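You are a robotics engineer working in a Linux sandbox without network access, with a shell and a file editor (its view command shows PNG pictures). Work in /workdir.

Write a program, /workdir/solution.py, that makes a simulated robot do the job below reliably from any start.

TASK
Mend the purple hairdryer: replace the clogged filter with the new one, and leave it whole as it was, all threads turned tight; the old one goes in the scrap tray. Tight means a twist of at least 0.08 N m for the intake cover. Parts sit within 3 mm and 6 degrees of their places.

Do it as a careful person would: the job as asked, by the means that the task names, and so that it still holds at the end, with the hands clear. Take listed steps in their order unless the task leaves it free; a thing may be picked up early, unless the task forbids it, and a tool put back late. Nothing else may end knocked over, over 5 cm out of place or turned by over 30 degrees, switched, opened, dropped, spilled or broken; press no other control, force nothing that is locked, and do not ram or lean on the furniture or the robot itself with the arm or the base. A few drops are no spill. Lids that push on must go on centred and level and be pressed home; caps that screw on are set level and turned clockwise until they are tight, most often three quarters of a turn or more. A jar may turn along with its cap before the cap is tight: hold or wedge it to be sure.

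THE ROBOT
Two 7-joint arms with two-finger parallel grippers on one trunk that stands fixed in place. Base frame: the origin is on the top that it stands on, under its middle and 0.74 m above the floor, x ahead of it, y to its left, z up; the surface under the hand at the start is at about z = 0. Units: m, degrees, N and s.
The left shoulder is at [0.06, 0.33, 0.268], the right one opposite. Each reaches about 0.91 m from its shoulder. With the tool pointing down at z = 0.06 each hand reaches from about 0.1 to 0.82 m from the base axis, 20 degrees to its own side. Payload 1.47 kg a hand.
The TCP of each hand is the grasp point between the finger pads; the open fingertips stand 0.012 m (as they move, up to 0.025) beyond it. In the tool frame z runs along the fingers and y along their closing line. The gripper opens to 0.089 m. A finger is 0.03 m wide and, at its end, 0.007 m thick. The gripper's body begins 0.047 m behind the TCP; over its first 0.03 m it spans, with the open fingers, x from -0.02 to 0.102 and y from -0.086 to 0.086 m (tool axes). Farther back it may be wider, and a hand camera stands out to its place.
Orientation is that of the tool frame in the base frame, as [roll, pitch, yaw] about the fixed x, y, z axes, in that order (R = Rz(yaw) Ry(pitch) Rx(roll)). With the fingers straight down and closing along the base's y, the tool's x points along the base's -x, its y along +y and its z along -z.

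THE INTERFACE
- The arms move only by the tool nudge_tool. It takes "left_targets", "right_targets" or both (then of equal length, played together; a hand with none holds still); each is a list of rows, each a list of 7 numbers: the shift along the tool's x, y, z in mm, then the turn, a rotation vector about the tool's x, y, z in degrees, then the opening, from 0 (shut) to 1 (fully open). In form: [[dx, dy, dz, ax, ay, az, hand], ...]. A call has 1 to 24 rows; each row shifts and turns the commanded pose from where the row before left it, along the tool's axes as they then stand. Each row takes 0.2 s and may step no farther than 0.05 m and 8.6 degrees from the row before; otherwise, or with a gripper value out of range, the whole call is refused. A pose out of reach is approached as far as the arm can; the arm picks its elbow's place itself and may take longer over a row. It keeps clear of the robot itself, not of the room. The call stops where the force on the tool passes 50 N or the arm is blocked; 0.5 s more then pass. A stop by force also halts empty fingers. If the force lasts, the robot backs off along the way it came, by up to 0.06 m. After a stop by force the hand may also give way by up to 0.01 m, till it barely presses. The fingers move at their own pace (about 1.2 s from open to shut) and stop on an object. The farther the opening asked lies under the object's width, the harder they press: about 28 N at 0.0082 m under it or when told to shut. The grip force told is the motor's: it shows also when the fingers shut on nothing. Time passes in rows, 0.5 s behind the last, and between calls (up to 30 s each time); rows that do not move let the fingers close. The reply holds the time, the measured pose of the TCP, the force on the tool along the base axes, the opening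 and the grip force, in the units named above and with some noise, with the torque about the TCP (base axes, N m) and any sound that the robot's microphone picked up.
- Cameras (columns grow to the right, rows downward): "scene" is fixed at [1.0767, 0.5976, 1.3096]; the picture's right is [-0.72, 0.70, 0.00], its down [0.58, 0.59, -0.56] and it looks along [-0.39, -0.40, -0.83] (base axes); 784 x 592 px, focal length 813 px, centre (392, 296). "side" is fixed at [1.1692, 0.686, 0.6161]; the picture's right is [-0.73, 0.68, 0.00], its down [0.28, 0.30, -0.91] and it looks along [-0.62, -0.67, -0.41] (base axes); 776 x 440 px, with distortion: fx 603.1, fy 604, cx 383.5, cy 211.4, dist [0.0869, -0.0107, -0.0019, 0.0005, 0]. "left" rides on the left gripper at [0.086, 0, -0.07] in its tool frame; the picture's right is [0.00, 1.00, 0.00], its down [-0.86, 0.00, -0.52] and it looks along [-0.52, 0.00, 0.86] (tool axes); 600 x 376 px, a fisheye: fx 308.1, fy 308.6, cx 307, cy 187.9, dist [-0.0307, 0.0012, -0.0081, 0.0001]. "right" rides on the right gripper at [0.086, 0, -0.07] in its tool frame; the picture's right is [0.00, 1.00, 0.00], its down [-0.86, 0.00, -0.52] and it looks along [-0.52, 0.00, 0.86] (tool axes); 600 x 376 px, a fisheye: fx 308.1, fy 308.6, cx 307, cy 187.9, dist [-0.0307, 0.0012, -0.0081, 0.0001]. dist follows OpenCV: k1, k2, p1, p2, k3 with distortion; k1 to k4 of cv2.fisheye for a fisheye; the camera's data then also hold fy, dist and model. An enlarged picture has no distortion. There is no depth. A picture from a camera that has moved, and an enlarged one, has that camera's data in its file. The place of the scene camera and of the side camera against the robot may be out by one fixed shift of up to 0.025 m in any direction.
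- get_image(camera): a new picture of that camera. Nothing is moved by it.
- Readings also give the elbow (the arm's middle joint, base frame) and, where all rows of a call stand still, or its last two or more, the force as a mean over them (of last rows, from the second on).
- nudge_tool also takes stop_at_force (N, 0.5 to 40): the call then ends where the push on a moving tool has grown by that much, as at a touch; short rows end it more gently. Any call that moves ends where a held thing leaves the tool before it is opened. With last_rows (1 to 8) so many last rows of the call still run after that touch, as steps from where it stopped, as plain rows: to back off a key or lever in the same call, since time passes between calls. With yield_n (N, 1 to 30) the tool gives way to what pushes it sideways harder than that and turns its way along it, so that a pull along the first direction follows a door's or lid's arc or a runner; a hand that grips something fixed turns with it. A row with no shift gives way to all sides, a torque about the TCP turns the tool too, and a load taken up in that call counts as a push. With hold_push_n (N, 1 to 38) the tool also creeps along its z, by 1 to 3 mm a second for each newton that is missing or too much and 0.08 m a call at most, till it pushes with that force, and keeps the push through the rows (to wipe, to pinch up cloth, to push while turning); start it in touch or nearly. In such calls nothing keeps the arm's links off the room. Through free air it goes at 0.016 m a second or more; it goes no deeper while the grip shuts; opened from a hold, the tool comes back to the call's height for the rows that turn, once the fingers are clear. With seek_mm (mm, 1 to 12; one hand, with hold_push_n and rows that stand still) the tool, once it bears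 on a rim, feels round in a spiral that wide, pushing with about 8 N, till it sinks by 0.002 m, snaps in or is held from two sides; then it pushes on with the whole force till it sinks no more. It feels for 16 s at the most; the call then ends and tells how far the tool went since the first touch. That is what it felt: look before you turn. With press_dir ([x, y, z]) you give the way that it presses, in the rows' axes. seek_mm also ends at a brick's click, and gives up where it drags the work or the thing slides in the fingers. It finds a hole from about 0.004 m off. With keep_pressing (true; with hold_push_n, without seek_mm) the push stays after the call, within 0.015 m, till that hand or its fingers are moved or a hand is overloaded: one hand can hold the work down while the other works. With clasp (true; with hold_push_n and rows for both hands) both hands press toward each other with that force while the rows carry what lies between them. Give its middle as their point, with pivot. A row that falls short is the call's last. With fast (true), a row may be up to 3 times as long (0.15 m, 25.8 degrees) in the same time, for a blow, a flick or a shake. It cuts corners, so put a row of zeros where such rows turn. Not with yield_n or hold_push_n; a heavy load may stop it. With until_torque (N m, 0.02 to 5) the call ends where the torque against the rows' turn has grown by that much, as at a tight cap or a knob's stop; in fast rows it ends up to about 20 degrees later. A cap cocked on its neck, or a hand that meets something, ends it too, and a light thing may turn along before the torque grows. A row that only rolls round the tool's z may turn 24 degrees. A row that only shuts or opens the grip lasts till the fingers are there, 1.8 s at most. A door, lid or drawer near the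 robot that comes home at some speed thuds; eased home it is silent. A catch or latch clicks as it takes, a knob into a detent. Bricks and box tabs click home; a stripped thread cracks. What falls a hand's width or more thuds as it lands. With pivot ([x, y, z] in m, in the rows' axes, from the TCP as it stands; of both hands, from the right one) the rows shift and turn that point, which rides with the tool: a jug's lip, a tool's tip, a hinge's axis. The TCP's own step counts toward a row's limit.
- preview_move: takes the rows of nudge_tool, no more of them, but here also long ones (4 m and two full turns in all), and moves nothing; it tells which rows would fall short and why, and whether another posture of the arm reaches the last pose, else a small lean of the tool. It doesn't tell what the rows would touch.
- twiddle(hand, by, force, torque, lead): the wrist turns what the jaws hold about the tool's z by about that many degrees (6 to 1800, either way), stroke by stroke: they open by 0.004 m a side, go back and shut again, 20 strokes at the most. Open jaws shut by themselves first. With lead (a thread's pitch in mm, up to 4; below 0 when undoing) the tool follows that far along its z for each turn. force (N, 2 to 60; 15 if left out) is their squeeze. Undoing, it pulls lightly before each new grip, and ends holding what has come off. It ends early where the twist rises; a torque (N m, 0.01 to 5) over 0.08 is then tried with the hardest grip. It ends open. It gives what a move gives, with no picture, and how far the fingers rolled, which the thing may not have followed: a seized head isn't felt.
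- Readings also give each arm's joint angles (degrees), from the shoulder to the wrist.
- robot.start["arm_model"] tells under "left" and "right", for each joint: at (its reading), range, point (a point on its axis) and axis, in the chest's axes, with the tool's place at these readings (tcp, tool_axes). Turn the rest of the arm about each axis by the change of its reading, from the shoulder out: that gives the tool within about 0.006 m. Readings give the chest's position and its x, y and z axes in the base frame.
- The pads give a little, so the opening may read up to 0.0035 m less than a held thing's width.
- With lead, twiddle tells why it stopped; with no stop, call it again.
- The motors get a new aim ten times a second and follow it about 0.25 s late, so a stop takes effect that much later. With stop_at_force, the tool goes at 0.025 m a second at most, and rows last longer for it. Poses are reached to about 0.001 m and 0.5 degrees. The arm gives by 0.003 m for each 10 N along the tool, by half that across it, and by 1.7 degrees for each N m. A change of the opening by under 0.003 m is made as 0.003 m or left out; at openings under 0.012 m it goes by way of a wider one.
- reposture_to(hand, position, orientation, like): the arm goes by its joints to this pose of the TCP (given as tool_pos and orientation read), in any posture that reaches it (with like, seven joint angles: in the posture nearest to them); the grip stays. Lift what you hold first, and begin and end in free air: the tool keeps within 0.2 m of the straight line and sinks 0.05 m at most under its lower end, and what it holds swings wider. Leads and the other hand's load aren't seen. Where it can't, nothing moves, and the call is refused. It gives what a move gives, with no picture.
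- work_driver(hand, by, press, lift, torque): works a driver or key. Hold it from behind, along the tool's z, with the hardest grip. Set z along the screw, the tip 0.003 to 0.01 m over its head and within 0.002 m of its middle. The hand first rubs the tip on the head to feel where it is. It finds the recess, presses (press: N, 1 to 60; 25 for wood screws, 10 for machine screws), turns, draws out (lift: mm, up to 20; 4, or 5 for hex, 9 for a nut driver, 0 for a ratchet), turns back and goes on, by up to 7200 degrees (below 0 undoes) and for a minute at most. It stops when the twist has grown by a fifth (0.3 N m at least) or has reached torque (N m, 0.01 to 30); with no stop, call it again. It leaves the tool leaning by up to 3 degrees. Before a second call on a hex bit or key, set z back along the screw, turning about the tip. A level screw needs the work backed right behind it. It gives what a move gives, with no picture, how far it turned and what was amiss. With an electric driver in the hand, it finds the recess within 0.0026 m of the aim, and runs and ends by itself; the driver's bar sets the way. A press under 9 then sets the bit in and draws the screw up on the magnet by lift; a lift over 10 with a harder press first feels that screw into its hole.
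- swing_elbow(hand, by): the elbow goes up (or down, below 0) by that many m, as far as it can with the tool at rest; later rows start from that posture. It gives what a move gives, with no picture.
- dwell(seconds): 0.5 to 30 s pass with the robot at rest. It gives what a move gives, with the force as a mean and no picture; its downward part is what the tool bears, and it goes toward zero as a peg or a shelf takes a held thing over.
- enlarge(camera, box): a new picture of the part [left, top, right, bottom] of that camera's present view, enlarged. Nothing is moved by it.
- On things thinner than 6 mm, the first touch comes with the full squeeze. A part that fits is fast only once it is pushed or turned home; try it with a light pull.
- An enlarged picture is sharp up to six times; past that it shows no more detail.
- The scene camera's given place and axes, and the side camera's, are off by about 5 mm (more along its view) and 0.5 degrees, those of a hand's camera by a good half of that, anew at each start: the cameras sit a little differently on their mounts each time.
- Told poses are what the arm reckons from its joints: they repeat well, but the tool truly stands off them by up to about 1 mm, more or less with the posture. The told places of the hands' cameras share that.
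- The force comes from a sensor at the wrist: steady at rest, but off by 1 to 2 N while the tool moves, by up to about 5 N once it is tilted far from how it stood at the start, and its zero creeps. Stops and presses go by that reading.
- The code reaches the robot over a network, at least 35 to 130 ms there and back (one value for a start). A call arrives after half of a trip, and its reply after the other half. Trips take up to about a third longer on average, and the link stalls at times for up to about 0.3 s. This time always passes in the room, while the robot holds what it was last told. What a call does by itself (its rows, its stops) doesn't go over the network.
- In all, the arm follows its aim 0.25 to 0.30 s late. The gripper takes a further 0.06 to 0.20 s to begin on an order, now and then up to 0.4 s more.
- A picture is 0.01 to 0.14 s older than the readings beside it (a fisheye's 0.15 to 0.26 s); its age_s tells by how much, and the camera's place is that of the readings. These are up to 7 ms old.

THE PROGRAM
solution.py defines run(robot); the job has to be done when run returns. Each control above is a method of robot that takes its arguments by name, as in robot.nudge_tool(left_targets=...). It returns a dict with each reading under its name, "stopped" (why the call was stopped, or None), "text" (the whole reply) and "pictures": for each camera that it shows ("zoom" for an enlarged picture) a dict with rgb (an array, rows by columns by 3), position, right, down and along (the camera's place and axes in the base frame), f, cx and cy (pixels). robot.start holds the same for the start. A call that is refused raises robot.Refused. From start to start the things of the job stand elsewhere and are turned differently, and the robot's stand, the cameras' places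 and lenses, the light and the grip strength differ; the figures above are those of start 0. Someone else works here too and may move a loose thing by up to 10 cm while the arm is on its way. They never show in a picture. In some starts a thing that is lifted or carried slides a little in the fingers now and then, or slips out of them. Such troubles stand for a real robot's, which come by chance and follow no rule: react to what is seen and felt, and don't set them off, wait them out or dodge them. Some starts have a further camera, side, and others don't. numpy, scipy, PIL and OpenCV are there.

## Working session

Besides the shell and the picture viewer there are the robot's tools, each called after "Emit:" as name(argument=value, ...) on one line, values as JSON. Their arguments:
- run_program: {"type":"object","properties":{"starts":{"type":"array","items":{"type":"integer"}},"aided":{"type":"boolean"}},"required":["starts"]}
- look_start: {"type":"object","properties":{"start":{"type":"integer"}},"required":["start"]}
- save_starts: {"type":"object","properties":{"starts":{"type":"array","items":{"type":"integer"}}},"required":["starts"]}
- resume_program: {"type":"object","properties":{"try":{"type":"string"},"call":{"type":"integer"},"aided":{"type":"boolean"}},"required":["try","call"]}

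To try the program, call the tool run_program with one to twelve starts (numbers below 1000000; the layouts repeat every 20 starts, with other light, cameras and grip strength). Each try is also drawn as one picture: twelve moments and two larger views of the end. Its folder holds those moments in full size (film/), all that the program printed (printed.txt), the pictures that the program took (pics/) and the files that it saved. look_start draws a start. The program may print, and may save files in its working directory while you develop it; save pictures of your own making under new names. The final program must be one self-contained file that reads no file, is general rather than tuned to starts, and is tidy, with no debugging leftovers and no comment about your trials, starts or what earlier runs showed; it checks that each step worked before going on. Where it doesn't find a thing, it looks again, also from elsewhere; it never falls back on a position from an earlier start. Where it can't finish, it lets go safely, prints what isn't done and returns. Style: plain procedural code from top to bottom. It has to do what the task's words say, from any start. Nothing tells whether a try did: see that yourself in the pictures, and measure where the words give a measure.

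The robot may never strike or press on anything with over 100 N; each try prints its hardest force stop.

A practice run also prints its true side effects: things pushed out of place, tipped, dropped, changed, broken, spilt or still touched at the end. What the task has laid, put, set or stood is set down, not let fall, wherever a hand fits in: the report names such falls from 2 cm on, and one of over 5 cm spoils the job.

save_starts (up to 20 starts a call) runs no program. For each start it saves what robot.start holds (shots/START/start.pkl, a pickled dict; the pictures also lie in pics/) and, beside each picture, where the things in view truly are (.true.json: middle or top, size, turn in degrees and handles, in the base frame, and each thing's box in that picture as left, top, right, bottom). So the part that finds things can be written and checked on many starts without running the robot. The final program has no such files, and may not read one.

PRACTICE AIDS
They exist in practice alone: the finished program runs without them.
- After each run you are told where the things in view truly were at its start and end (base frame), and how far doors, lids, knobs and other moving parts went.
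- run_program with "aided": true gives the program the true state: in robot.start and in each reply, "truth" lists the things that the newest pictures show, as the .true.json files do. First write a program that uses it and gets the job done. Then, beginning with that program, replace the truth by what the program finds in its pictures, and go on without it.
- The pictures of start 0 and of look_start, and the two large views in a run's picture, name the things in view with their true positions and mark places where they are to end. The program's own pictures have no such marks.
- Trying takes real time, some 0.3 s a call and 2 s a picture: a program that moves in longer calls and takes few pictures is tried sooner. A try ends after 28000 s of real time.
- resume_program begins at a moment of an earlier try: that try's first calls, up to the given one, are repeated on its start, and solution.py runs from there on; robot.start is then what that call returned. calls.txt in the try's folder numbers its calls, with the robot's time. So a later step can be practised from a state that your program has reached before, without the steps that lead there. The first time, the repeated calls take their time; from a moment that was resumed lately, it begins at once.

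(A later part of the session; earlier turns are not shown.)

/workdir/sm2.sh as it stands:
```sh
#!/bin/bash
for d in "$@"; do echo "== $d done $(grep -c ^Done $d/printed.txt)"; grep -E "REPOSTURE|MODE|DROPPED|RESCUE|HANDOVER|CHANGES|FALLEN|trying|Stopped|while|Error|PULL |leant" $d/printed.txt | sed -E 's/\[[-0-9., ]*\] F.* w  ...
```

```bash
cd /workdir && ./sm2.sh runs/048_start*
```

```text
== runs/048_start120 done 1
 1     MODE ['intake cover', 'clogged filter']
 1     DROPPED 97 intake cover ([0.429, -0.018, 0.037], 90, True)
 1   trying again: the fingers do not hold the intake cover
 1     CHANGES 116 [[420, 0], [48, -232], [560, 416], [860, 24], [564, -204], [-60, -480], [152, -132], [0, -128]]
 1     fallen? 119 intake cover FALLEN [429.2 -18.3  34.5] tilt 89 az 98 q 0.59 ([0.429, -0.018, 0.037], 90)
 1     RESCUE 122 right axis [-1. -0. -0.] lean 0 yaw -124
 1     HANDOVER 129 right [-16.1   0.   -4.1] [-1. -0. -0.]
 1   trying again: the fingers met something on their way to the intake cover
 1     fallen? 159 intake cover FALLEN [542.5 -69.1  34.5] tilt 90 az 118 q 0.73 ([0.541, -0.068, 0.037], 90)
 1     RESCUE 160 right axis [-1.  0. -0.] lean 0 yaw -92
 1     HANDOVER 167 right [-16.7   0.   -3.9] [-1. -0. -0.]
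 1   trying again: the fingers met something on their way to the intake cover
 1     fallen? 191 intake cover FALLEN [541.5 -65.9  34.5] tilt 90 az 118 q 0.82 ([0.54, -0.065, 0.037], 90)
 1     RESCUE 192 right axis [-1.  0.  0.] lean 0 yaw -92
 1     HANDOVER 199 right [-16.4   0.   -4.3] [-1.  0.  0.]
 1   trying again: the fingers met something on their way to the intake cover
 1     fallen? 221 intake cover FALLEN [542.4 -67.8  34.5] tilt 90 az 118 q 0.68 ([0.541, -0.067, 0.037], 90)
 1     RESCUE 222 right axis [-1. -0. -0.] lean 0 yaw -92
== runs/048_start121 done 7
 1     MODE ['clogged filter', 'new filter']
 1     DROPPED 163 clogged filter ([0.43, -0.024, 0.028], 90, True)
 1   trying again: the fingers do not hold the clogged filter
 1     CHANGES 179 [[424, -4], [432, -116], [36, -240], [-60, 420], [336, 28], [572, -188], [564, 424], [156, -176]]
 1     fallen? 182 clogged filter FALLEN [428.6 -23.   25.5] tilt 90 az 12 q 0.61 ([0.43, -0.024, 0.028], 90)
 1     RESCUE 188 right axis [-0. -1. -0.] lean 0 yaw -118
 1   trying again: the clogged filter had fallen over
 1     fallen? 214 clogged filter FALLEN [582.1 -74.   25.5] tilt 90 az -154 q 0.56 ([0.581, -0.073, 0.027], 90)
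 1     RESCUE 218 right axis [-1. -0. -0.] lean 0 yaw 0
 1     HANDOVER 225 right [-13.5   0.    7.4] [-1. -0. -0.]
 1   trying again: the clogged filter had fallen over
 1   trying again: the left hand was stopped: stopped in row 7 (left hand): the held thing left the tool; the commanded pose is 
 1     CHANGES 293 [[684, 76], [428, 176], [432, -116], [140, 84], [420, -16], [148, 136], [224, 120], [336, 28]]
 1   trying again: the left hand was stopped: stopped in row 13 (left hand): the held thing left the tool; the commanded pose is
 1     CHANGES 326 [[684, 76], [460, 228], [436, -116], [140, 84], [152, 140], [420, -16], [224, 120], [336, 28]]
== runs/048_start122 done 4
 1     MODE ['lint screen', 'new filter']
 1     DROPPED 146 lint screen ([0.494, -0.289, 0.014], 0, True)
 1   trying again: the fingers do not hold the lint screen
 1     REPOSTURE 153 right ([91, 40, -86, 77, 40, 98, -114], 0.4912) -> ([-8, -10, -10, 99, -2, 91, 2], 0.5661) None
 1     CHANGES 165 [[512, -284], [412, -268], [108, -164], [-4, 384], [-28, 12], [164, -344], [108, -356], [368, -332]]
 1     DROPPED 252 new filter ([0.478, 0.082, -0.72], 90, True)
 1   trying again: the fingers do not hold the new filter
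 1     CHANGES 268 [[484, -216], [124, 160], [116, -160], [544, -292], [416, -284], [-8, 388], [112, -356], [164, -344]]
 1     fallen? 302 new filter FALLEN [ 497.1 -291.7   25.5] tilt 96 az 110 q 0.38 ([0.478, 0.082, -0.72], 90)
 1     fallen? 358 new filter FALLEN [245.6 -80.1  25.5] tilt 90 az -40 q 0.36 False
 1     RESCUE 363 left axis [ 0.3 -0.9 -0.2] lean 33 yaw -45
 2   trying again: the left hand fell short of its aim
 1     CHANGES 381 [[484, -216], [120, 152], [544, -292], [104, -160], [412, -272], [108, -356], [160, -344], [0, 384]]
 1     REPOSTURE 427 left ([-21, -13, 97, 94, 13, 85, 80], 0.552) -> ([-9, -10, -10, 99, -2, 90, 1], 0.566) None
 1     fallen? 477 new filter FALLEN [317.5 -70.   25.5] tilt 95 az -134 q 0.38 False
 1 Stopped, because neither hand reaches the new filter.
== runs/048_start123 done 5
 1     MODE ['lint screen', 'new filter']
 1     DROPPED 136 lint screen ([0.227, 0.174, 0.006], 0, True)
 1   trying again: the fingers do not hold the lint screen
 1     CHANGES 152 [[248, 188], [64, -224], [448, -120], [492, -68], [428, 32], [288, -232], [36, -384], [584, -208]]
 1     DROPPED 223 new filter ([0.372, 0.012, 0.021], 180, True)
 1   trying again: the fingers do not hold the new filter
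 1     CHANGES 239 [[696, 80], [372, 8], [200, 132], [264, 200], [176, 172], [64, -240], [448, -120], [256, 128]]
16   trying again: the fingers met something on their way to the lint screen
 1 Stopped, because too many attempts have failed.
== runs/048_start124 done 7
 1     MODE ['lint screen', 'new filter']
 1     DROPPED 125 lint screen ([0.583, -0.166, 0.012], 163, True)
 1   trying again: the fingers do not hold the lint screen
 1     CHANGES 142 [[592, -156], [92, -172], [388, -204], [336, -192], [-12, 384], [-16, 8], [256, -8], [192, -204]]
 1     fallen? 145 lint screen FALLEN [ 584.6 -166.    19.4] tilt 163 az -172 q 0.98 ([0.583, -0.166, 0.012], 163)
 1     RESCUE 146 right axis [ 0.3 -0.   1. ] lean 0 yaw 170
 1     HANDOVER 154 right [ 4.2 -0.  25.8] [ 0.3 -0.   1. ]
 1   trying again: the lint screen had fallen over
 1     PULL APART 183
 1   trying again: the fingers do not hold the clogged filter
 1     DROPPED 279 new filter ([0.432, 0.074, 0.013], 0, True)
 1   trying again: the fingers do not hold the new filter
 1     CHANGES 296 [[440, 84], [512, -172], [132, 132], [92, -168], [388, -204], [336, -192], [288, -136], [848, -12]]
== runs/048_start125 done 4
 1     MODE ['clogged filter', 'new filter']
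 1     DROPPED 164 clogged filter ([0.65, 0.008, 0.028], 90, True)
 1   trying again: the fingers do not hold the clogged filter
 1     CHANGES 180 [[656, 8], [52, -220], [488, -92], [444, -16], [848, -24], [-60, -436], [-16, -364], [752, -40]]
 1     fallen? 183 clogged filter FALLEN [649.1   6.8  25.5] tilt 90 az 148 q 0.82 ([0.65, 0.008, 0.028], 90)
 1     RESCUE 187 left axis [-1. -0. -0.] lean 0 yaw -3
 1     HANDOVER 195 left [-13.6   0.    7.8] [-1.  0. -0.]
 1   trying again: the clogged filter had fallen over
 1     DROPPED 253 new filter ([0.512, -0.815, -0.705], 95, True)
 1   trying again: the fingers do not hold the new filter
 1     CHANGES 269 [[700, 84], [196, 72], [488, -92], [444, -20], [36, -208], [852, -28], [-60, -432], [-60, -156]]
 1     fallen? 356 new filter FALLEN [437.6 126.4  25.5] tilt 97 az -90 q 0.39 ([0.512, -0.815, -0.705], 95)
 1     RESCUE 360 left axis [-0.8  0.   0.6] lean 33 yaw 120
 1   trying again: the fingers do not hold the new filter
 1     CHANGES 382 [[696, 76], [196, 72], [452, -4], [480, -100], [568, 324], [-24, 288], [4, 464], [-60, 244]]
 1     fallen? 461 new filter FALLEN [589.9  97.9  25.5] tilt 91 az -0 q 0.37 ([0.512, -0.815, -0.705], 95)
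 1     RESCUE 466 left axis [ 0.3  0.9 -0.2] lean 33 yaw 93
 1   trying again: the fingers do not hold the new filter
== runs/048_start126 done 4
 1     MODE ['lint screen', 'new filter']
 1     DROPPED 143 lint screen ([0.456, 0.046, 0.006], 179, False)
 1   trying again: the fingers do not hold the lint screen
 1     CHANGES 159 [[464, 72], [380, -208], [404, -264], [104, -168], [280, -72], [372, 92], [-28, 380], [408, -460]]
 1     fallen? 162 lint screen FALLEN [461.2  51.1  18.6] tilt 154 az 167 q 0.45 False
 1     RESCUE 165 left axis [ 0.4 -0.   0.9] lean 0 yaw -157
 1     HANDOVER 173 left [ 5.6  0.  26.3] [ 0.4 -0.   0.9]
 1   trying again: the lint screen had fallen over
 1     PULL APART 206
 1   trying again: the fingers do not hold the clogged filter
 1     DROPPED 301 new filter ([0.47, 0.089, 0.02], 90, True)
 1   trying again: the fan hub is not seen in the dryer
 1     CHANGES 318 [[560, -232], [148, 128], [480, 88], [380, -208], [540, 60], [404, -264], [-60, -480], [588, -4]]
 1 Stopped, because neither hand reaches the new filter.
== runs/048_start127 done 4
 1     MODE ['lint screen', 'new filter']
 1     DROPPED 138 lint screen ([0.492, -0.039, 0.006], 180, True)
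 1   trying again: the fingers do not hold the lint screen
 1     CHANGES 154 [[516, -28], [416, -292], [340, -288], [328, -140], [280, -124], [316, 44], [856, -8], [-28, -400]]
 1     fallen? 157 lint screen FALLEN [495.7 -38.4  19.6] tilt 165 az -148 q 0.68 ([0.492, -0.039, 0.006], 180)
 1     RESCUE 158 right axis [0.1 0.2 1. ] lean 0 yaw -121
 1     HANDOVER 166 right [ 2.4  0.  26.6] [0.1 0.  1. ]
 1   trying again: the lint screen had fallen over
 1     DROPPED 264 new filter ([0.334, 0.42, -0.72], 90, True)
 1   trying again: the fan hub is not seen in the dryer
 1     CHANGES 280 [[508, -256], [416, -292], [284, -204], [200, 160], [136, 176], [184, 104], [328, -304], [-60, 368]]
 1     fallen? 295 new filter FALLEN [ 247.6 -227.4   25.5] tilt 97 az -146 q 0.38 ([0.334, 0.42, -0.72], 90)
 1     fallen? 298 new filter FALLEN [ 245.  -226.8   25.5] tilt 98 az -74 q 0.36 ([0.334, 0.42, -0.72], 90)
 1 Stopped, because neither hand reaches the new filter.
```

```bash
cd /workdir && ls && wc -l src/*.py && cat mk.sh ex.sh sm.sh sm2.sh && cat src/a_head.py src/c_motion.py
```

```text
__pycache__
after.txt
before.txt
body.py
cal5.npy
cmp.py
e0.py
e1.py
e2.py
e3.py
e8.py
e9.py
ed.py
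ex.sh
lib0.py
lib1.py
lst.py
m.png
m0.png
m1.png
m2.png
m3.png
mk.sh
mont.py
p1.py
pics
refit.py
runs
shots
sm.sh
sm2.sh
solution.py
src
src_v1
src_v2
src_v3
start0
t1.py
t2.py
t3.py
t4.py
t5.py
t6.py
t7.py
t8.py
t9.py
vis0.py
   57 src/a_head.py
  537 src/b_vision.py
  290 src/c_motion.py
  273 src/d_look.py
  539 src/e_job.py
   81 src/z_dev.py
 1777 total
#!/bin/bash
cd /workdir
if [ "$1" = dev ]; then cat src/[a-y]_*.py src/z_dev.py > solution.py; else cat src/[a-y]_*.py > solution.py; fi
python3 -m py_compile solution.py && wc -l solution.py
#!/bin/bash
# usage: ex.sh file  -> solution.py = library + dev hooks + experiment
cd /workdir; cat src/[a-y]_*.py src/z_dev.py $1 > solution.py; python3 -m py_compile solution.py
#!/bin/bash
# summary of runs: only the unusual lines
for d in "$@"; do echo "== $d"; grep -E "HANDOVER|REPOSTURE|MODE|DROPPED|RESCUE|CHANGES|FALLEN|trying|Stopped|Not done|while|Error|error|PULL|heard|None T|None  |RIGHT|lowered (intake|lint|new).* (1[6-9][0-9].[0-9 ]|18[0-9]. *)\] *([5-9]|[1-3][0-9])\." $d/printed.txt | grep -v preview | sed -E 's/\[[-0-9., ]*\] F.* w [0-9.]+//' | cut -c1-${W:-150} | uniq -f2 -c | cut -c5- | head -${H:-14}; done
#!/bin/bash
for d in "$@"; do echo "== $d done $(grep -c ^Done $d/printed.txt)"; grep -E "REPOSTURE|MODE|DROPPED|RESCUE|HANDOVER|CHANGES|FALLEN|trying|Stopped|while|Error|PULL |leant" $d/printed.txt | sed -E 's/\[[-0-9., ]*\] F.* w [0-9.]+//; s/\.0([],])/\1/g' | cut -c1-${W:-125} | uniq -c | cut -c6- | head -${H:-18}; done
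"""Replaces the intake filter of the purple hairdryer.

The dryer stands nose down in its holder. From the top, its intake holds a screw cover, a lint
screen and the filter. All three are squat cylinders, so each is measured by fitting a circle
to its top face in the pictures of a hand camera. Lengths are in m and angles in degrees.
"""
from collections import namedtuple
from itertools import product
from types import SimpleNamespace

import cv2
import numpy as np
from scipy.optimize import least_squares
from scipy.spatial.transform import Rotation

# ring: radius of the circle that is seen on the top face; collar: height of a filter's end cap;
# depth: how far the fingertips go past the top face in a grip; seat: height of the top face in
# the dryer, from that of the tight cover; entry and past: how far above its seat the part begins
# to go over or into the dryer, and is past every rim that it could catch on.
Part = namedtuple("Part", "name width height ring collar depth seat entry past")
COVER = Part("intake cover", 0.057, 0.0325, 0.0245, 0, 0.0255, 0, 0.029, 0.0075)
SCREEN = Part("lint screen", 0.0455, 0.0123, 0.0177, 0, 0.0145, -0.0044, 0.011, 0.0055)
OLD_FILTER = Part("clogged filter", 0.039, 0.026, 0.0159, 0.0037, 0.0127, -0.0065, 0.012, 0.009)
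NEW_FILTER = OLD_FILTER._replace(name="new filter", depth=0.019)
FAN_HUB = Part("fan hub", 0.011, 0, 0.0058, 0, 0, -0.0325, 0, 0)
PARTS = {part.name: part for part in (COVER, SCREEN, OLD_FILTER, NEW_FILTER)}
STACK = SCREEN._replace(name="lint screen with the old filter in it", height=0.0281)
BEVEL = 0.0013

# The middle of a part's top face, and the direction in which that face looks.
Face = namedtuple("Face", "top axis")
# How well a face fits a picture (up to 1), and the pixels of the edges that lie on it.
Fit = namedtuple("Fit", "score face pixels")
# A pose of a hand: axis points from the fingertips to the wrist, and yaw is not wrapped.
Pose = namedtuple("Pose", "position yaw axis")
# The opening asked of a hand, the part that it holds, and that part's face in the tool's frame.
Hold = namedtuple("Hold", "opening held grip")

UP = np.array([0.0, 0.0, 1.0])
SIDE = {"left": 1, "right": -1}
FULL_OPENING = 0.089
CAMERA_PLACE = np.array([0.086, 0.0, -0.07])
EASY_POSTURE = [0, -20, 0, 100, 0, 90, 0]
TRAVEL_HEIGHT = 0.27
MEETING_POINT = np.array([0.42, 0.0, 0.36])
TABLE_HEIGHT = 0.006
DRYER_HEIGHT = 0.19
TRAY_HEIGHT = 0.024
TIGHT_TORQUE = 0.13


class Setback(Exception):
    """Something went amiss that another attempt may put right."""


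class Stuck(Exception):
    """The job cannot go on."""


# ---------------------------------------------------------------- moving the hands

def call(cell, control, **arguments):
    """Uses one of the robot's controls and keeps its readings."""
    reply = getattr(cell.robot, control)(**arguments)
    cell.readings.update(reply)
    return reply


def reading(cell, name):
    return cell.readings[f"{cell.hand}_{name}"]


def shoulder(hand):
    return np.array([0.06, 0.33 * SIDE[hand], 0.0])


def outward(hand, point):
    return bearing(point - shoulder(hand))


def lean_to(axis):
    """The shortest turn that takes the vertical to an axis."""
    hinge = np.cross(UP, axis)
    return Rotation.from_rotvec(hinge / max(np.linalg.norm(hinge), 1e-9) * np.radians(tilt(axis)))


def rotation(pose):
    return lean_to(pose.axis) * Rotation.from_euler("xyz", [180, 0, pose.yaw], degrees=True)


def pose_of(position, turn, rough_yaw):
    """The pose of a tool that is turned so, with its yaw counted from a rough one."""
    axis = turn.apply(-UP)
    yaw = bearing((lean_to(axis).inv() * turn).apply([1, 0, 0]))
    return Pose(position, rough_yaw + wrap(yaw - rough_yaw), axis)


def tool_pose(cell):
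    position = np.array(reading(cell, "tool_pos"))
    wrist = SIDE[cell.hand] * reading(cell, "joint angles")[6]
    return pose_of(position, Rotation.from_euler("xyz", reading(cell, "orientation"), degrees=True),
                   outward(cell.hand, position) + wrist)


def shifted(pose, shift):
    return pose._replace(position=pose.position + shift)


def reach_at(height):
    """How far from its shoulder a hand that points down gets with ease, at a height."""
    return 0.07 + np.sqrt(0.635 ** 2 - (height - 0.02) ** 2)


def way_up(cell, pose, height):
    """Poses that lead from a pose up to a height, drawn in where the arm would be stretched."""
    base, way = shoulder(cell.hand), level_way(outward(cell.hand, pose.position))
    distance = apart(pose.position, base)
    heights = np.linspace(pose.position[2], max(height, pose.position[2]), 4)[1:]
    slack = max(distance - reach_at(pose.position[2]), 0)
    return [pose._replace(position=base + min(distance, reach_at(z) + slack) * way + z * UP)
            for z in heights]


def rows_through(cell, poses, stride, sweep):
    """The rows that lead through poses in steps of at most stride (m) and sweep (degrees)."""
    rows, last = [], tool_pose(cell)
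    for goal in poses:
        start = last
        leans = [lean_to(pose.axis).as_rotvec(degrees=True) for pose in (start, goal)]
        angle = abs(goal.yaw - start.yaw) + np.linalg.norm(leans[1] - leans[0])
        length = np.linalg.norm(goal.position - start.position)
        if rows and length < 1e-6 and angle < 1e-3:
            continue
        count = int(max(length / stride, angle / sweep)) + 1
        for share in np.arange(1, count + 1) / count:
            position, yaw, lean = (a + share * (b - a) for a, b in zip(
                (*start[:2], leans[0]), (*goal[:2], leans[1])))
            pose = Pose(position, yaw, Rotation.from_rotvec(lean, degrees=True).apply(UP))
            back = rotation(last).inv()
            rows.append([*(1000 * back.apply(pose.position - last.position)).tolist(),
                         *(back * rotation(pose)).as_rotvec(degrees=True).tolist(),
                         cell.opening / FULL_OPENING])
            last = pose
    return rows


def reachable(cell, poses):
    rows = rows_through(cell, poses, 1.0, 90)
    try:
        reply = cell.robot.preview_move(**{f"{cell.hand}_targets": rows})
    except cell.robot.Refused:
        return False
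    return "every row is in reach" in reply["text"]


def move(cell, *poses, stride=0.035, touch=None):
    """Moves through poses. With touch (N) it ends on contact, and tells whether it did."""
    rows = rows_through(cell, poses, stride, 8)
    stop = {"stop_at_force": touch} if touch else {}
    rows += [] if touch else [[0] * 6 + rows[-1][6:]] * 2
    for first in range(0, len(rows), 24):
        reply = call(cell, "nudge_tool", **{f"{cell.hand}_targets": rows[first:first + 24]}, **stop)
        if touch and "as much as was asked" in (reply["stopped"] or ""):
            return True
        if reply["stopped"]:
            raise Setback(f"the {cell.hand} hand was stopped: {reply['stopped']}")
    if np.linalg.norm(tool_pose(cell).position - poses[-1].position) > 0.012:
        raise Setback(f"the {cell.hand} hand fell short of its aim")
    return False


def settle(cell, pose, touch=None):
    """Takes out what is left between the tool and a pose close by, most so from jaw to jaw."""
    for _ in range(8):
        now = tool_pose(cell)
        miss = np.abs(rotation(pose).inv().apply(now.position - pose.position))
        if all(miss < [0.0005, 0.0003, 0.0006]) and np.linalg.norm(now.axis - pose.axis) < 0.01:
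            return
        if move(cell, pose, touch=touch):
            raise Setback(f"the {cell.hand} hand touched something")


def entry_to(pose):
    """Where a hand that comes from above begins to follow its fingers in to a pose."""
    return shifted(pose, 0.1 * pose.axis) if tilt(pose.axis) > 15 else pose


def route(cell, pose):
    """The way to a pose: straight if it is close, else over everything on the table."""
    now = tool_pose(cell)
    if (apart(now.position, pose.position) < 0.02 and abs(now.yaw - pose.yaw) < 10
            and np.linalg.norm(now.axis - pose.axis) < 0.25):
        return [pose]
    entry = entry_to(pose)
    return way_up(cell, now, TRAVEL_HEIGHT) + way_up(cell, entry, TRAVEL_HEIGHT)[::-1] + [entry, pose]


def travel(cell, pose):
    move(cell, *route(cell, pose))


def set_opening(cell, opening):
    cell.opening = min(opening, FULL_OPENING)
    call(cell, "nudge_tool", **{f"{cell.hand}_targets": [[0] * 6 + [cell.opening / FULL_OPENING]]})


def gripping(cell):
    """Whether the fingers are held apart by something."""
    return reading(cell, "grasp_force") > 5 and reading(cell, "gripper_width") > 0.005


def straightened(pose):
    """For a hand that is held level: an upright pose behind it, and a level one on the way."""
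    return Pose(pose.position + 0.16 * pose.axis, pose.yaw, UP), shifted(pose, 0.06 * pose.axis)


def raise_elbow(cell):
    call(cell, "swing_elbow", hand=cell.hand, by=0.3)


def come_level(cell, pose):
    """Brings the hand to a pose high over the table, keeping the elbow up as it turns level."""
    first, *rest = [*straightened(pose), pose] if tilt(pose.axis) > 60 else [pose]
    travel(cell, first)
    for step in rest:
        raise_elbow(cell)
        move(cell, step)


def back_out(cell):
    """Draws the hand back along its fingers, and then up to the height for travelling."""
    now = tool_pose(cell)
    if tilt(now.axis) > 60:
        move(cell, *straightened(now)[::-1])
    elif now.position[2] < TRAVEL_HEIGHT - 0.01:
        clear = entry_to(shifted(now, 0.04 * now.axis))
        move(cell, clear, *way_up(cell, clear, TRAVEL_HEIGHT), stride=0.025)


def wound_up(cell):
    """Whether the arm has drifted into a posture in which its joints run out of range."""
    return any(np.abs(reading(cell, "joint angles"))[[0, 2, 4]] > [125, 70, 125])


def park(cell):
    """Takes the working hand out to its own side."""
    position = shoulder(cell.hand) + 0.42 * level_way(20 * SIDE[cell.hand]) + 0.4 * UP
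    pose = Pose(position, outward(cell.hand, position), UP)
    if np.linalg.norm(tool_pose(cell).position - position) > 0.02:
        back_out(cell)
        cell.opening = cell.opening if cell.held else FULL_OPENING
        rise = way_up(cell, tool_pose(cell), 0.35)
        if not wound_up(cell):
            move(cell, *rise, pose, stride=0.045)
            raise_elbow(cell)
        elif reachable(cell, rise):
            move(cell, *rise)
    if wound_up(cell):
        call(cell, "reposture_to", hand=cell.hand, position=position.tolist(),
             orientation=[180, 0, pose.yaw], like=EASY_POSTURE)


def switch_hands(cell):
    """Makes the idle hand the working one. Both stay where they are, with what they hold."""
    working = Hold(cell.opening, cell.held, cell.grip)
    cell.opening, cell.held, cell.grip = cell.idle
    cell.idle = working
    cell.hand = "left" if cell.hand == "right" else "right"


def use_hand(cell, hand):
    if hand != cell.hand:
        park(cell)
        switch_hands(cell)


def hands_for(*points):
    """Both hands, the one that reaches all the points more easily first."""
    return sorted(SIDE, key=lambda hand: max(abs(apart(point, shoulder(hand)) - 0.42)
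                                             for point in points))


def dryer_points(cell):
    """Points on the dryer's body and handle, and on the holder under them."""
    rim = np.column_stack([circle(16), np.zeros(16)])
    rings = [(0, 0.025, 0.02), (0, 0.036, 0.045), (0, 0.036, 0.075), (0, 0.03, 0.11),
             (0, 0.03, 0.14), (0.085, 0.015, 0.095), (0.085, 0.015, 0.13)]
    rings += [(along, 0.02, depth) for along in np.arange(0.04, 0.15, 0.02)
              for depth in (0.035, 0.065)]
    return np.concatenate([cell.intake + along * cell.handle + radius * rim - depth * UP
                           for along, radius, depth in rings])


def obstacles(cell, part):
    """Points on the dryer and on the rims of the loose parts, but for one part."""
    rim = np.column_stack([circle(16), np.zeros(16)])
    return np.concatenate([dryer_points(cell)] + [
        face.top + other.width / 2 * rim for other, face in cell.seen.items()
        if other.name != part.name and not in_dryer(cell, face)])


def clearance(points, pose, opening):
    """How far points keep from the hand on its way in to a pose, along its fingers."""
    if pose.position[2] > points[:, 2].max() + 0.01:
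        return np.inf
    local = rotation(pose).inv().apply(points - pose.position)
    reach, knuckles = opening / 2 + 0.015, max(opening / 2 + 0.042, 0.06)
    boxes = (((-0.015, -reach, -1), (0.015, reach, 0.025)),
             ((-0.04, -knuckles, -1), (0.04, knuckles, -0.035)),
             ((0, -0.035, -1), (0.11, 0.035, -0.047)),
             ((-0.044, -0.044, -1), (0.044, 0.044, -0.1)))
    return min(np.linalg.norm(local - np.clip(local, low, high), axis=1).min()
               for low, high in boxes)


def yaws_at(cell, point):
    """The yaws that the wrist allows at a point, from the least turn of the wrist on."""
    now = tool_pose(cell)
    wrist = np.clip(now.yaw - outward(cell.hand, now.position), -90, 90)
    offsets = sorted(np.arange(-135, 136, 15), key=lambda offset: abs(offset - wrist))
    return [outward(cell.hand, point) + offset for offset in offsets]


def leaning_axes(cell, point, axis, angles):
    """An axis, leant by each angle to the side that brings a point within easier reach."""
    way = level_way(outward(cell.hand, point))
    way *= 1 if apart(point, shoulder(cell.hand)) < 0.42 else -1
    return [unit(axis + np.tan(np.radians(angle)) * way) for angle in angles]


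def best_pose(cell, part, poses, opening):
    """The roomiest of the poses that the hand reaches; of equal ones the first.

    Leaning poses with the wrist near the shoulder are left out: they swing the elbow out low.
    """
    poses = [pose for pose in poses if tilt(pose.axis) < 20
             or apart(pose.position + 0.25 * pose.axis, shoulder(cell.hand)) > 0.3]
    points, rooms = obstacles(cell, part), []
    for pose in poses:
        way = [pose] + way_up(cell, entry_to(shifted(pose, 0.04 * pose.axis)), 0.2)
        rooms.append(min(0.025, *(clearance(points, step, opening) for step in way)))
    for index in np.argsort(-np.round(rooms, 3), kind="stable")[:20]:
        pose = poses[index]
        if rooms[index] > 0.003 and reachable(
                cell, route(cell, shifted(pose, 0.04 * pose.axis)) + [pose]):
            return pose
    return None
```

```bash
cd /workdir && cat src/d_look.py
```

```text
# ---------------------------------------------------------------- looking

def photograph(cell, camera):
    picture = cell.robot.get_image(camera=camera)["pictures"][camera]
    return remounted(picture, cell.mount_error[camera]) if camera in SIDE else picture


def fixed_pictures(cell):
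    return [photograph(cell, camera) for camera in cell.robot.start["pictures"]
            if camera not in SIDE]


def overview(cell):
    """Parks both hands, and takes a picture with every camera."""
    for _ in SIDE:
        park(cell)
        switch_hands(cell)
    return [cell.robot.get_image(camera=camera)["pictures"][camera]
            for camera in cell.robot.start["pictures"]]


def hand_camera(cell):
    """The data of the working hand's camera where it is now, without taking a picture."""
    start, pose = cell.robot.start, tool_pose(cell)
    picture = start["pictures"][cell.hand]
    turn = rotation(pose) * Rotation.from_euler(
        "xyz", start[f"{cell.hand}_orientation"], degrees=True).inv()
    right, down, along = turn.apply(camera_axes(picture).T)
    position = pose.position + turn.apply(picture["position"] - start[f"{cell.hand}_tool_pos"])
    return dict(picture, position=position, right=right, down=down, along=along)


def close_up(cell, point, radius):
    """An enlarged picture of what lies around a point, or None if that is out of view."""
    camera = hand_camera(cell)
    outline = project(camera, point + radius * circle(12) @ across(unit(camera["position"] - point)))
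    size = camera["rgb"].shape[1::-1]
    low, high = np.clip([outline.min(axis=0), outline.max(axis=0)], 0, size).astype(int)
    if min(high - low) < 20:
        return None
    reply = cell.robot.enlarge(camera=cell.hand, box=[*low.tolist(), *high.tolist()])
    return remounted(reply["pictures"]["zoom"], cell.mount_error[cell.hand])


def in_dryer(cell, face):
    return apart(face.top, cell.intake) < 0.03 and face.top[2] > cell.intake[2] - 0.04


def other_places(cell, part):
    """Where the other parts were last seen on the table."""
    return [face.top for other, face in cell.seen.items() if other is not part and face.top[2] < 0.1]


def measure(cell, part, guess, half):
    """The face of a part that the hand camera sees within half of a guess, or None."""
    picture = close_up(cell, guess.top, half + part.width / 2 + 0.008)
    if part is cell.held:
        sunk, hinge = False, rotation(tool_pose(cell)).apply([0, 1, 0])
    else:
        sunk, hinge = cell.intake is not None and in_dryer(cell, guess), None
    return picture and fit_face(picture, part, guess, half, sunk, hinge).face


def measure_on_table(cell, part, place, half):
    """The face of a part within half of a place on the table, upright or fallen, or None."""
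    guess = Face(np.array([*place[:2], TABLE_HEIGHT + part.height]), UP)
    picture = close_up(cell, guess.top, half + part.width / 2 + 0.008)
    if not picture:
        return None
    fit = fit_face(picture, part, guess, half)
    if fit.score < 0.6 and part in cell.seen:
        rival = fit_fallen(picture, part, place, half)
        if rival.score > fit.score and all(apart(middle_of(part, rival.face), other) > 0.025
                                           for other in other_places(cell, part)):
            return rival.face
    return fit.face


def sight_room(cell, pose, point):
    """By how much the hand camera sees past the dryer to a point on the table, up to 0.03."""
    if cell.intake is None or point[2] > 0.1:
        return 0.03
    sight = unit(pose.position + rotation(pose).apply(CAMERA_PLACE) - point)
    offsets = np.cross(dryer_points(cell) - point, sight)
    return min(round(np.linalg.norm(offsets, axis=1).min(), 2), 0.03)


def look_down_on(cell, point, anew=False):
    """Takes the hand to where its camera has a good view of a point; if anew, from another side."""
    height = max(TRAVEL_HEIGHT, point[2] + 0.11)
    reach = np.clip(apart(point, shoulder(cell.hand)), 0.25, reach_at(height))
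    position = shoulder(cell.hand) + reach * level_way(outward(cell.hand, point)) + height * UP
    if apart(position, point) > 0.05:
        yaws = [outward(cell.hand, point) + turn for turn in (90, -90)]
    else:
        yaws = yaws_at(cell, position)[::3]
    poses = [Pose(position, yaw, UP) for yaw in yaws
             if not anew or abs(yaw - tool_pose(cell).yaw) > 60]
    for pose in sorted(poses, key=lambda pose: -sight_room(cell, pose, point)):
        if reachable(cell, route(cell, pose)):
            travel(cell, pose)
            return True
    return False


def inspect(cell, part, guess):
    """Looks at a guess from above, from two sides if need be. Returns the part's face or None."""
    if not 0.2 < apart(guess.top, shoulder(cell.hand)) < 0.7:
        use_hand(cell, hands_for(guess.top)[0])
    for anew in (False, True):
        if not look_down_on(cell, guess.top, anew):
            break
        if guess.top[2] < 0.1:
            face = measure_on_table(cell, part, guess.top, 0.035)
        else:
            face = measure(cell, part, guess, 0.035)
        if face:
            return face
    return None


def views(cell, middle):
    """Yields sets of wide pictures of the table: from where the hand is, then from elsewhere."""
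    yield [photograph(cell, cell.hand)] + fixed_pictures(cell)
    for angle in (0, 180, 90, -90):
        point = middle + 0.16 * level_way(angle)
        use_hand(cell, hands_for(point)[0])
        if look_down_on(cell, np.array([*point[:2], 0.28])):
            yield [photograph(cell, cell.hand)] + fixed_pictures(cell)


def places_to_try(cell, part, height):
    """Yields lists of places for a part: first where the table has changed, then by its looks."""
    if part in cell.seen and height < 0.1:
        known = other_places(cell, part) + [cell.intake]
        places = changed_places(cell.first_overview, overview(cell), known)
        yield [np.array([*place[:2], height]) for place in places]
    middle = np.array([0.42, 0.0, height])
    for pictures in views(cell, middle):
        yield likeliest(pictures, part, middle, 0.45)


def search(cell, part, height):
    """Looks all over the table for a part whose top is about that high."""
    tried = []
    for places in places_to_try(cell, part, height):
        places = [place for place in places if place[0] > 0.06
                  and 0.16 < min(apart(place, shoulder(hand)) for hand in SIDE) < 0.85
                  and all(apart(place, other) > 0.02 for other in tried)]
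        for place in places[:4]:
            tried.append(place)
            face = inspect(cell, part, Face(place, UP))
            if face:
                return face
    raise Stuck(f"the {part.name} is nowhere to be seen")


def locate(cell, part):
    """The face of a part: where it was last seen, or else wherever it is on the table."""
    face = inspect(cell, part, cell.seen[part]) if part in cell.seen else None
    cell.seen[part] = face or search(cell, part, TABLE_HEIGHT + part.height)
    return cell.seen[part]


def tray_below(cell, guess):
    """Looks at a guess from above. Returns the middle of the tray if that is near."""
    if not look_down_on(cell, guess):
        return None
    trays = trays_in(photograph(cell, cell.hand), guess, 0.2)
    return min(trays, key=lambda tray: apart(tray, guess), default=None)


def search_tray(cell):
    middle = np.array([0.35, 0.0, 0.0])
    for pictures in views(cell, middle):
        guesses = [tray for picture in pictures for tray in trays_in(picture, middle, 0.55)]
        for guess in sorted(guesses, key=np.linalg.norm)[:3]:
            use_hand(cell, hands_for(guess, cell.intake)[0])
            tray = tray_below(cell, guess)
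            if tray is not None:
                return tray
    raise Stuck("the scrap tray is nowhere to be seen")


def locate_tray(cell):
    """The middle of the scrap tray: where it was last seen, or else wherever it is."""
    tray = None if cell.tray is None else tray_below(cell, cell.tray)
    cell.tray = search_tray(cell) if tray is None else tray
    return cell.tray


def feel_height(cell, top, force):
    """The height of a face, where the shut fingers press on it with a force (N)."""
    pose = Pose(top + fingertip(0) * UP, yaws_at(cell, top)[0], UP)
    cell.opening = 0.0
    travel(cell, shifted(pose, 0.015 * UP))
    touched = move(cell, shifted(pose, -(0.012 + 0.0008 * force) * UP), stride=0.001, touch=force)
    height = tool_pose(cell).position[2] - fingertip(0)
    move(cell, shifted(pose, 0.02 * UP))
    if not touched:
        raise Setback("the fingers did not find what they felt for")
    return height


def calibrate(cell):
    """Finds how the hand's camera sits on its mount, from views of the cover from all sides.

    Returns the middle of the cover's top, and a wide picture from each side.
    """
    cell.mount_error[cell.hand] = np.zeros(6)
    face = inspect(cell, COVER, cell.seen[COVER]) or search(cell, COVER, DRYER_HEIGHT)
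    top = np.array([*face.top[:2], feel_height(cell, face.top, 2)])
    cell.opening = FULL_OPENING
    move(cell, shifted(tool_pose(cell), 0.01 * UP))
    turns = (135, 45, -45, -135) if yaws_at(cell, top)[0] > outward(cell.hand, top) else (
        -135, -45, 45, 135)
    rings, wide = [], []
    for turn, height in zip(turns, (0.025, 0.11, 0.025, 0.11)):
        move(cell, Pose(top + height * UP, outward(cell.hand, top) + turn, UP))
        wide.append(photograph(cell, cell.hand))
        picture = close_up(cell, top, 0.05)
        pixels = fit_face(picture, COVER, Face(top, UP), 0.015).pixels
        if pixels is None:
            raise Setback("the cover was not seen from all sides")
        rings.append((picture, pixels))

    def misses(values):
        face = Face(top + [*values[6:8], 0], UP)
        return np.concatenate(
            [ring_misses(remounted(picture, values[:6]), pixels, face, COVER.ring) / 0.0003
             for picture, pixels in rings] + [values[:3] / 0.003, values[3:6] / 0.006])

    fit = least_squares(misses, np.zeros(8), x_scale=0.001)
    if np.std(fit.fun) > 1:
        raise Setback("the views of the cover do not agree")
    cell.mount_error[cell.hand] = fit.x[:6]
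    return top + [*fit.x[6:], 0], [remounted(picture, fit.x[:6]) for picture in wide]


def get_bearings(cell, hand):
    """Calibrates a hand's camera, and notes how the dryer stands and where there is room."""
    use_hand(cell, hand)
    cell.intake, pictures = calibrate(cell)
    cell.seen[COVER] = Face(cell.intake, UP)
    cell.handle = handle_way(pictures, cell.intake)
    cell.survey += pictures
    return True


def free_spot(cell, part):
    """A place on the table for a part, with room around it and in easy reach."""
    step = 0.004
    grid = plane_grid(Face(np.array([*cell.intake[:2], 0.004]), UP), 0.32, step)

    def distances(point):
        return np.linalg.norm(grid[..., :2] - point[:2], axis=-1)

    room = np.max([free_room(picture, grid, step) for picture in cell.survey], axis=0)
    for other, face in cell.seen.items():
        if other.name != part.name:
            room = np.minimum(room, 0.8 * (distances(face.top) - other.width / 2))
    stretch = np.maximum(np.abs(distances(shoulder(cell.hand)) - 0.45) - 0.15, 0)
    for _ in range(3):
        score = np.minimum(room, 0.08) - 0.5 * stretch - 0.05 * distances(cell.intake)
        spot = grid.reshape(-1, 3)[score.argmax()]
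        look_down_on(cell, spot)
        room_now = free_room(photograph(cell, cell.hand), grid, step)
        if room_now.flat[score.argmax()] > 0.03:
            break
        room = np.where(distances(spot) < 0.06, room_now, room)
    return spot
```

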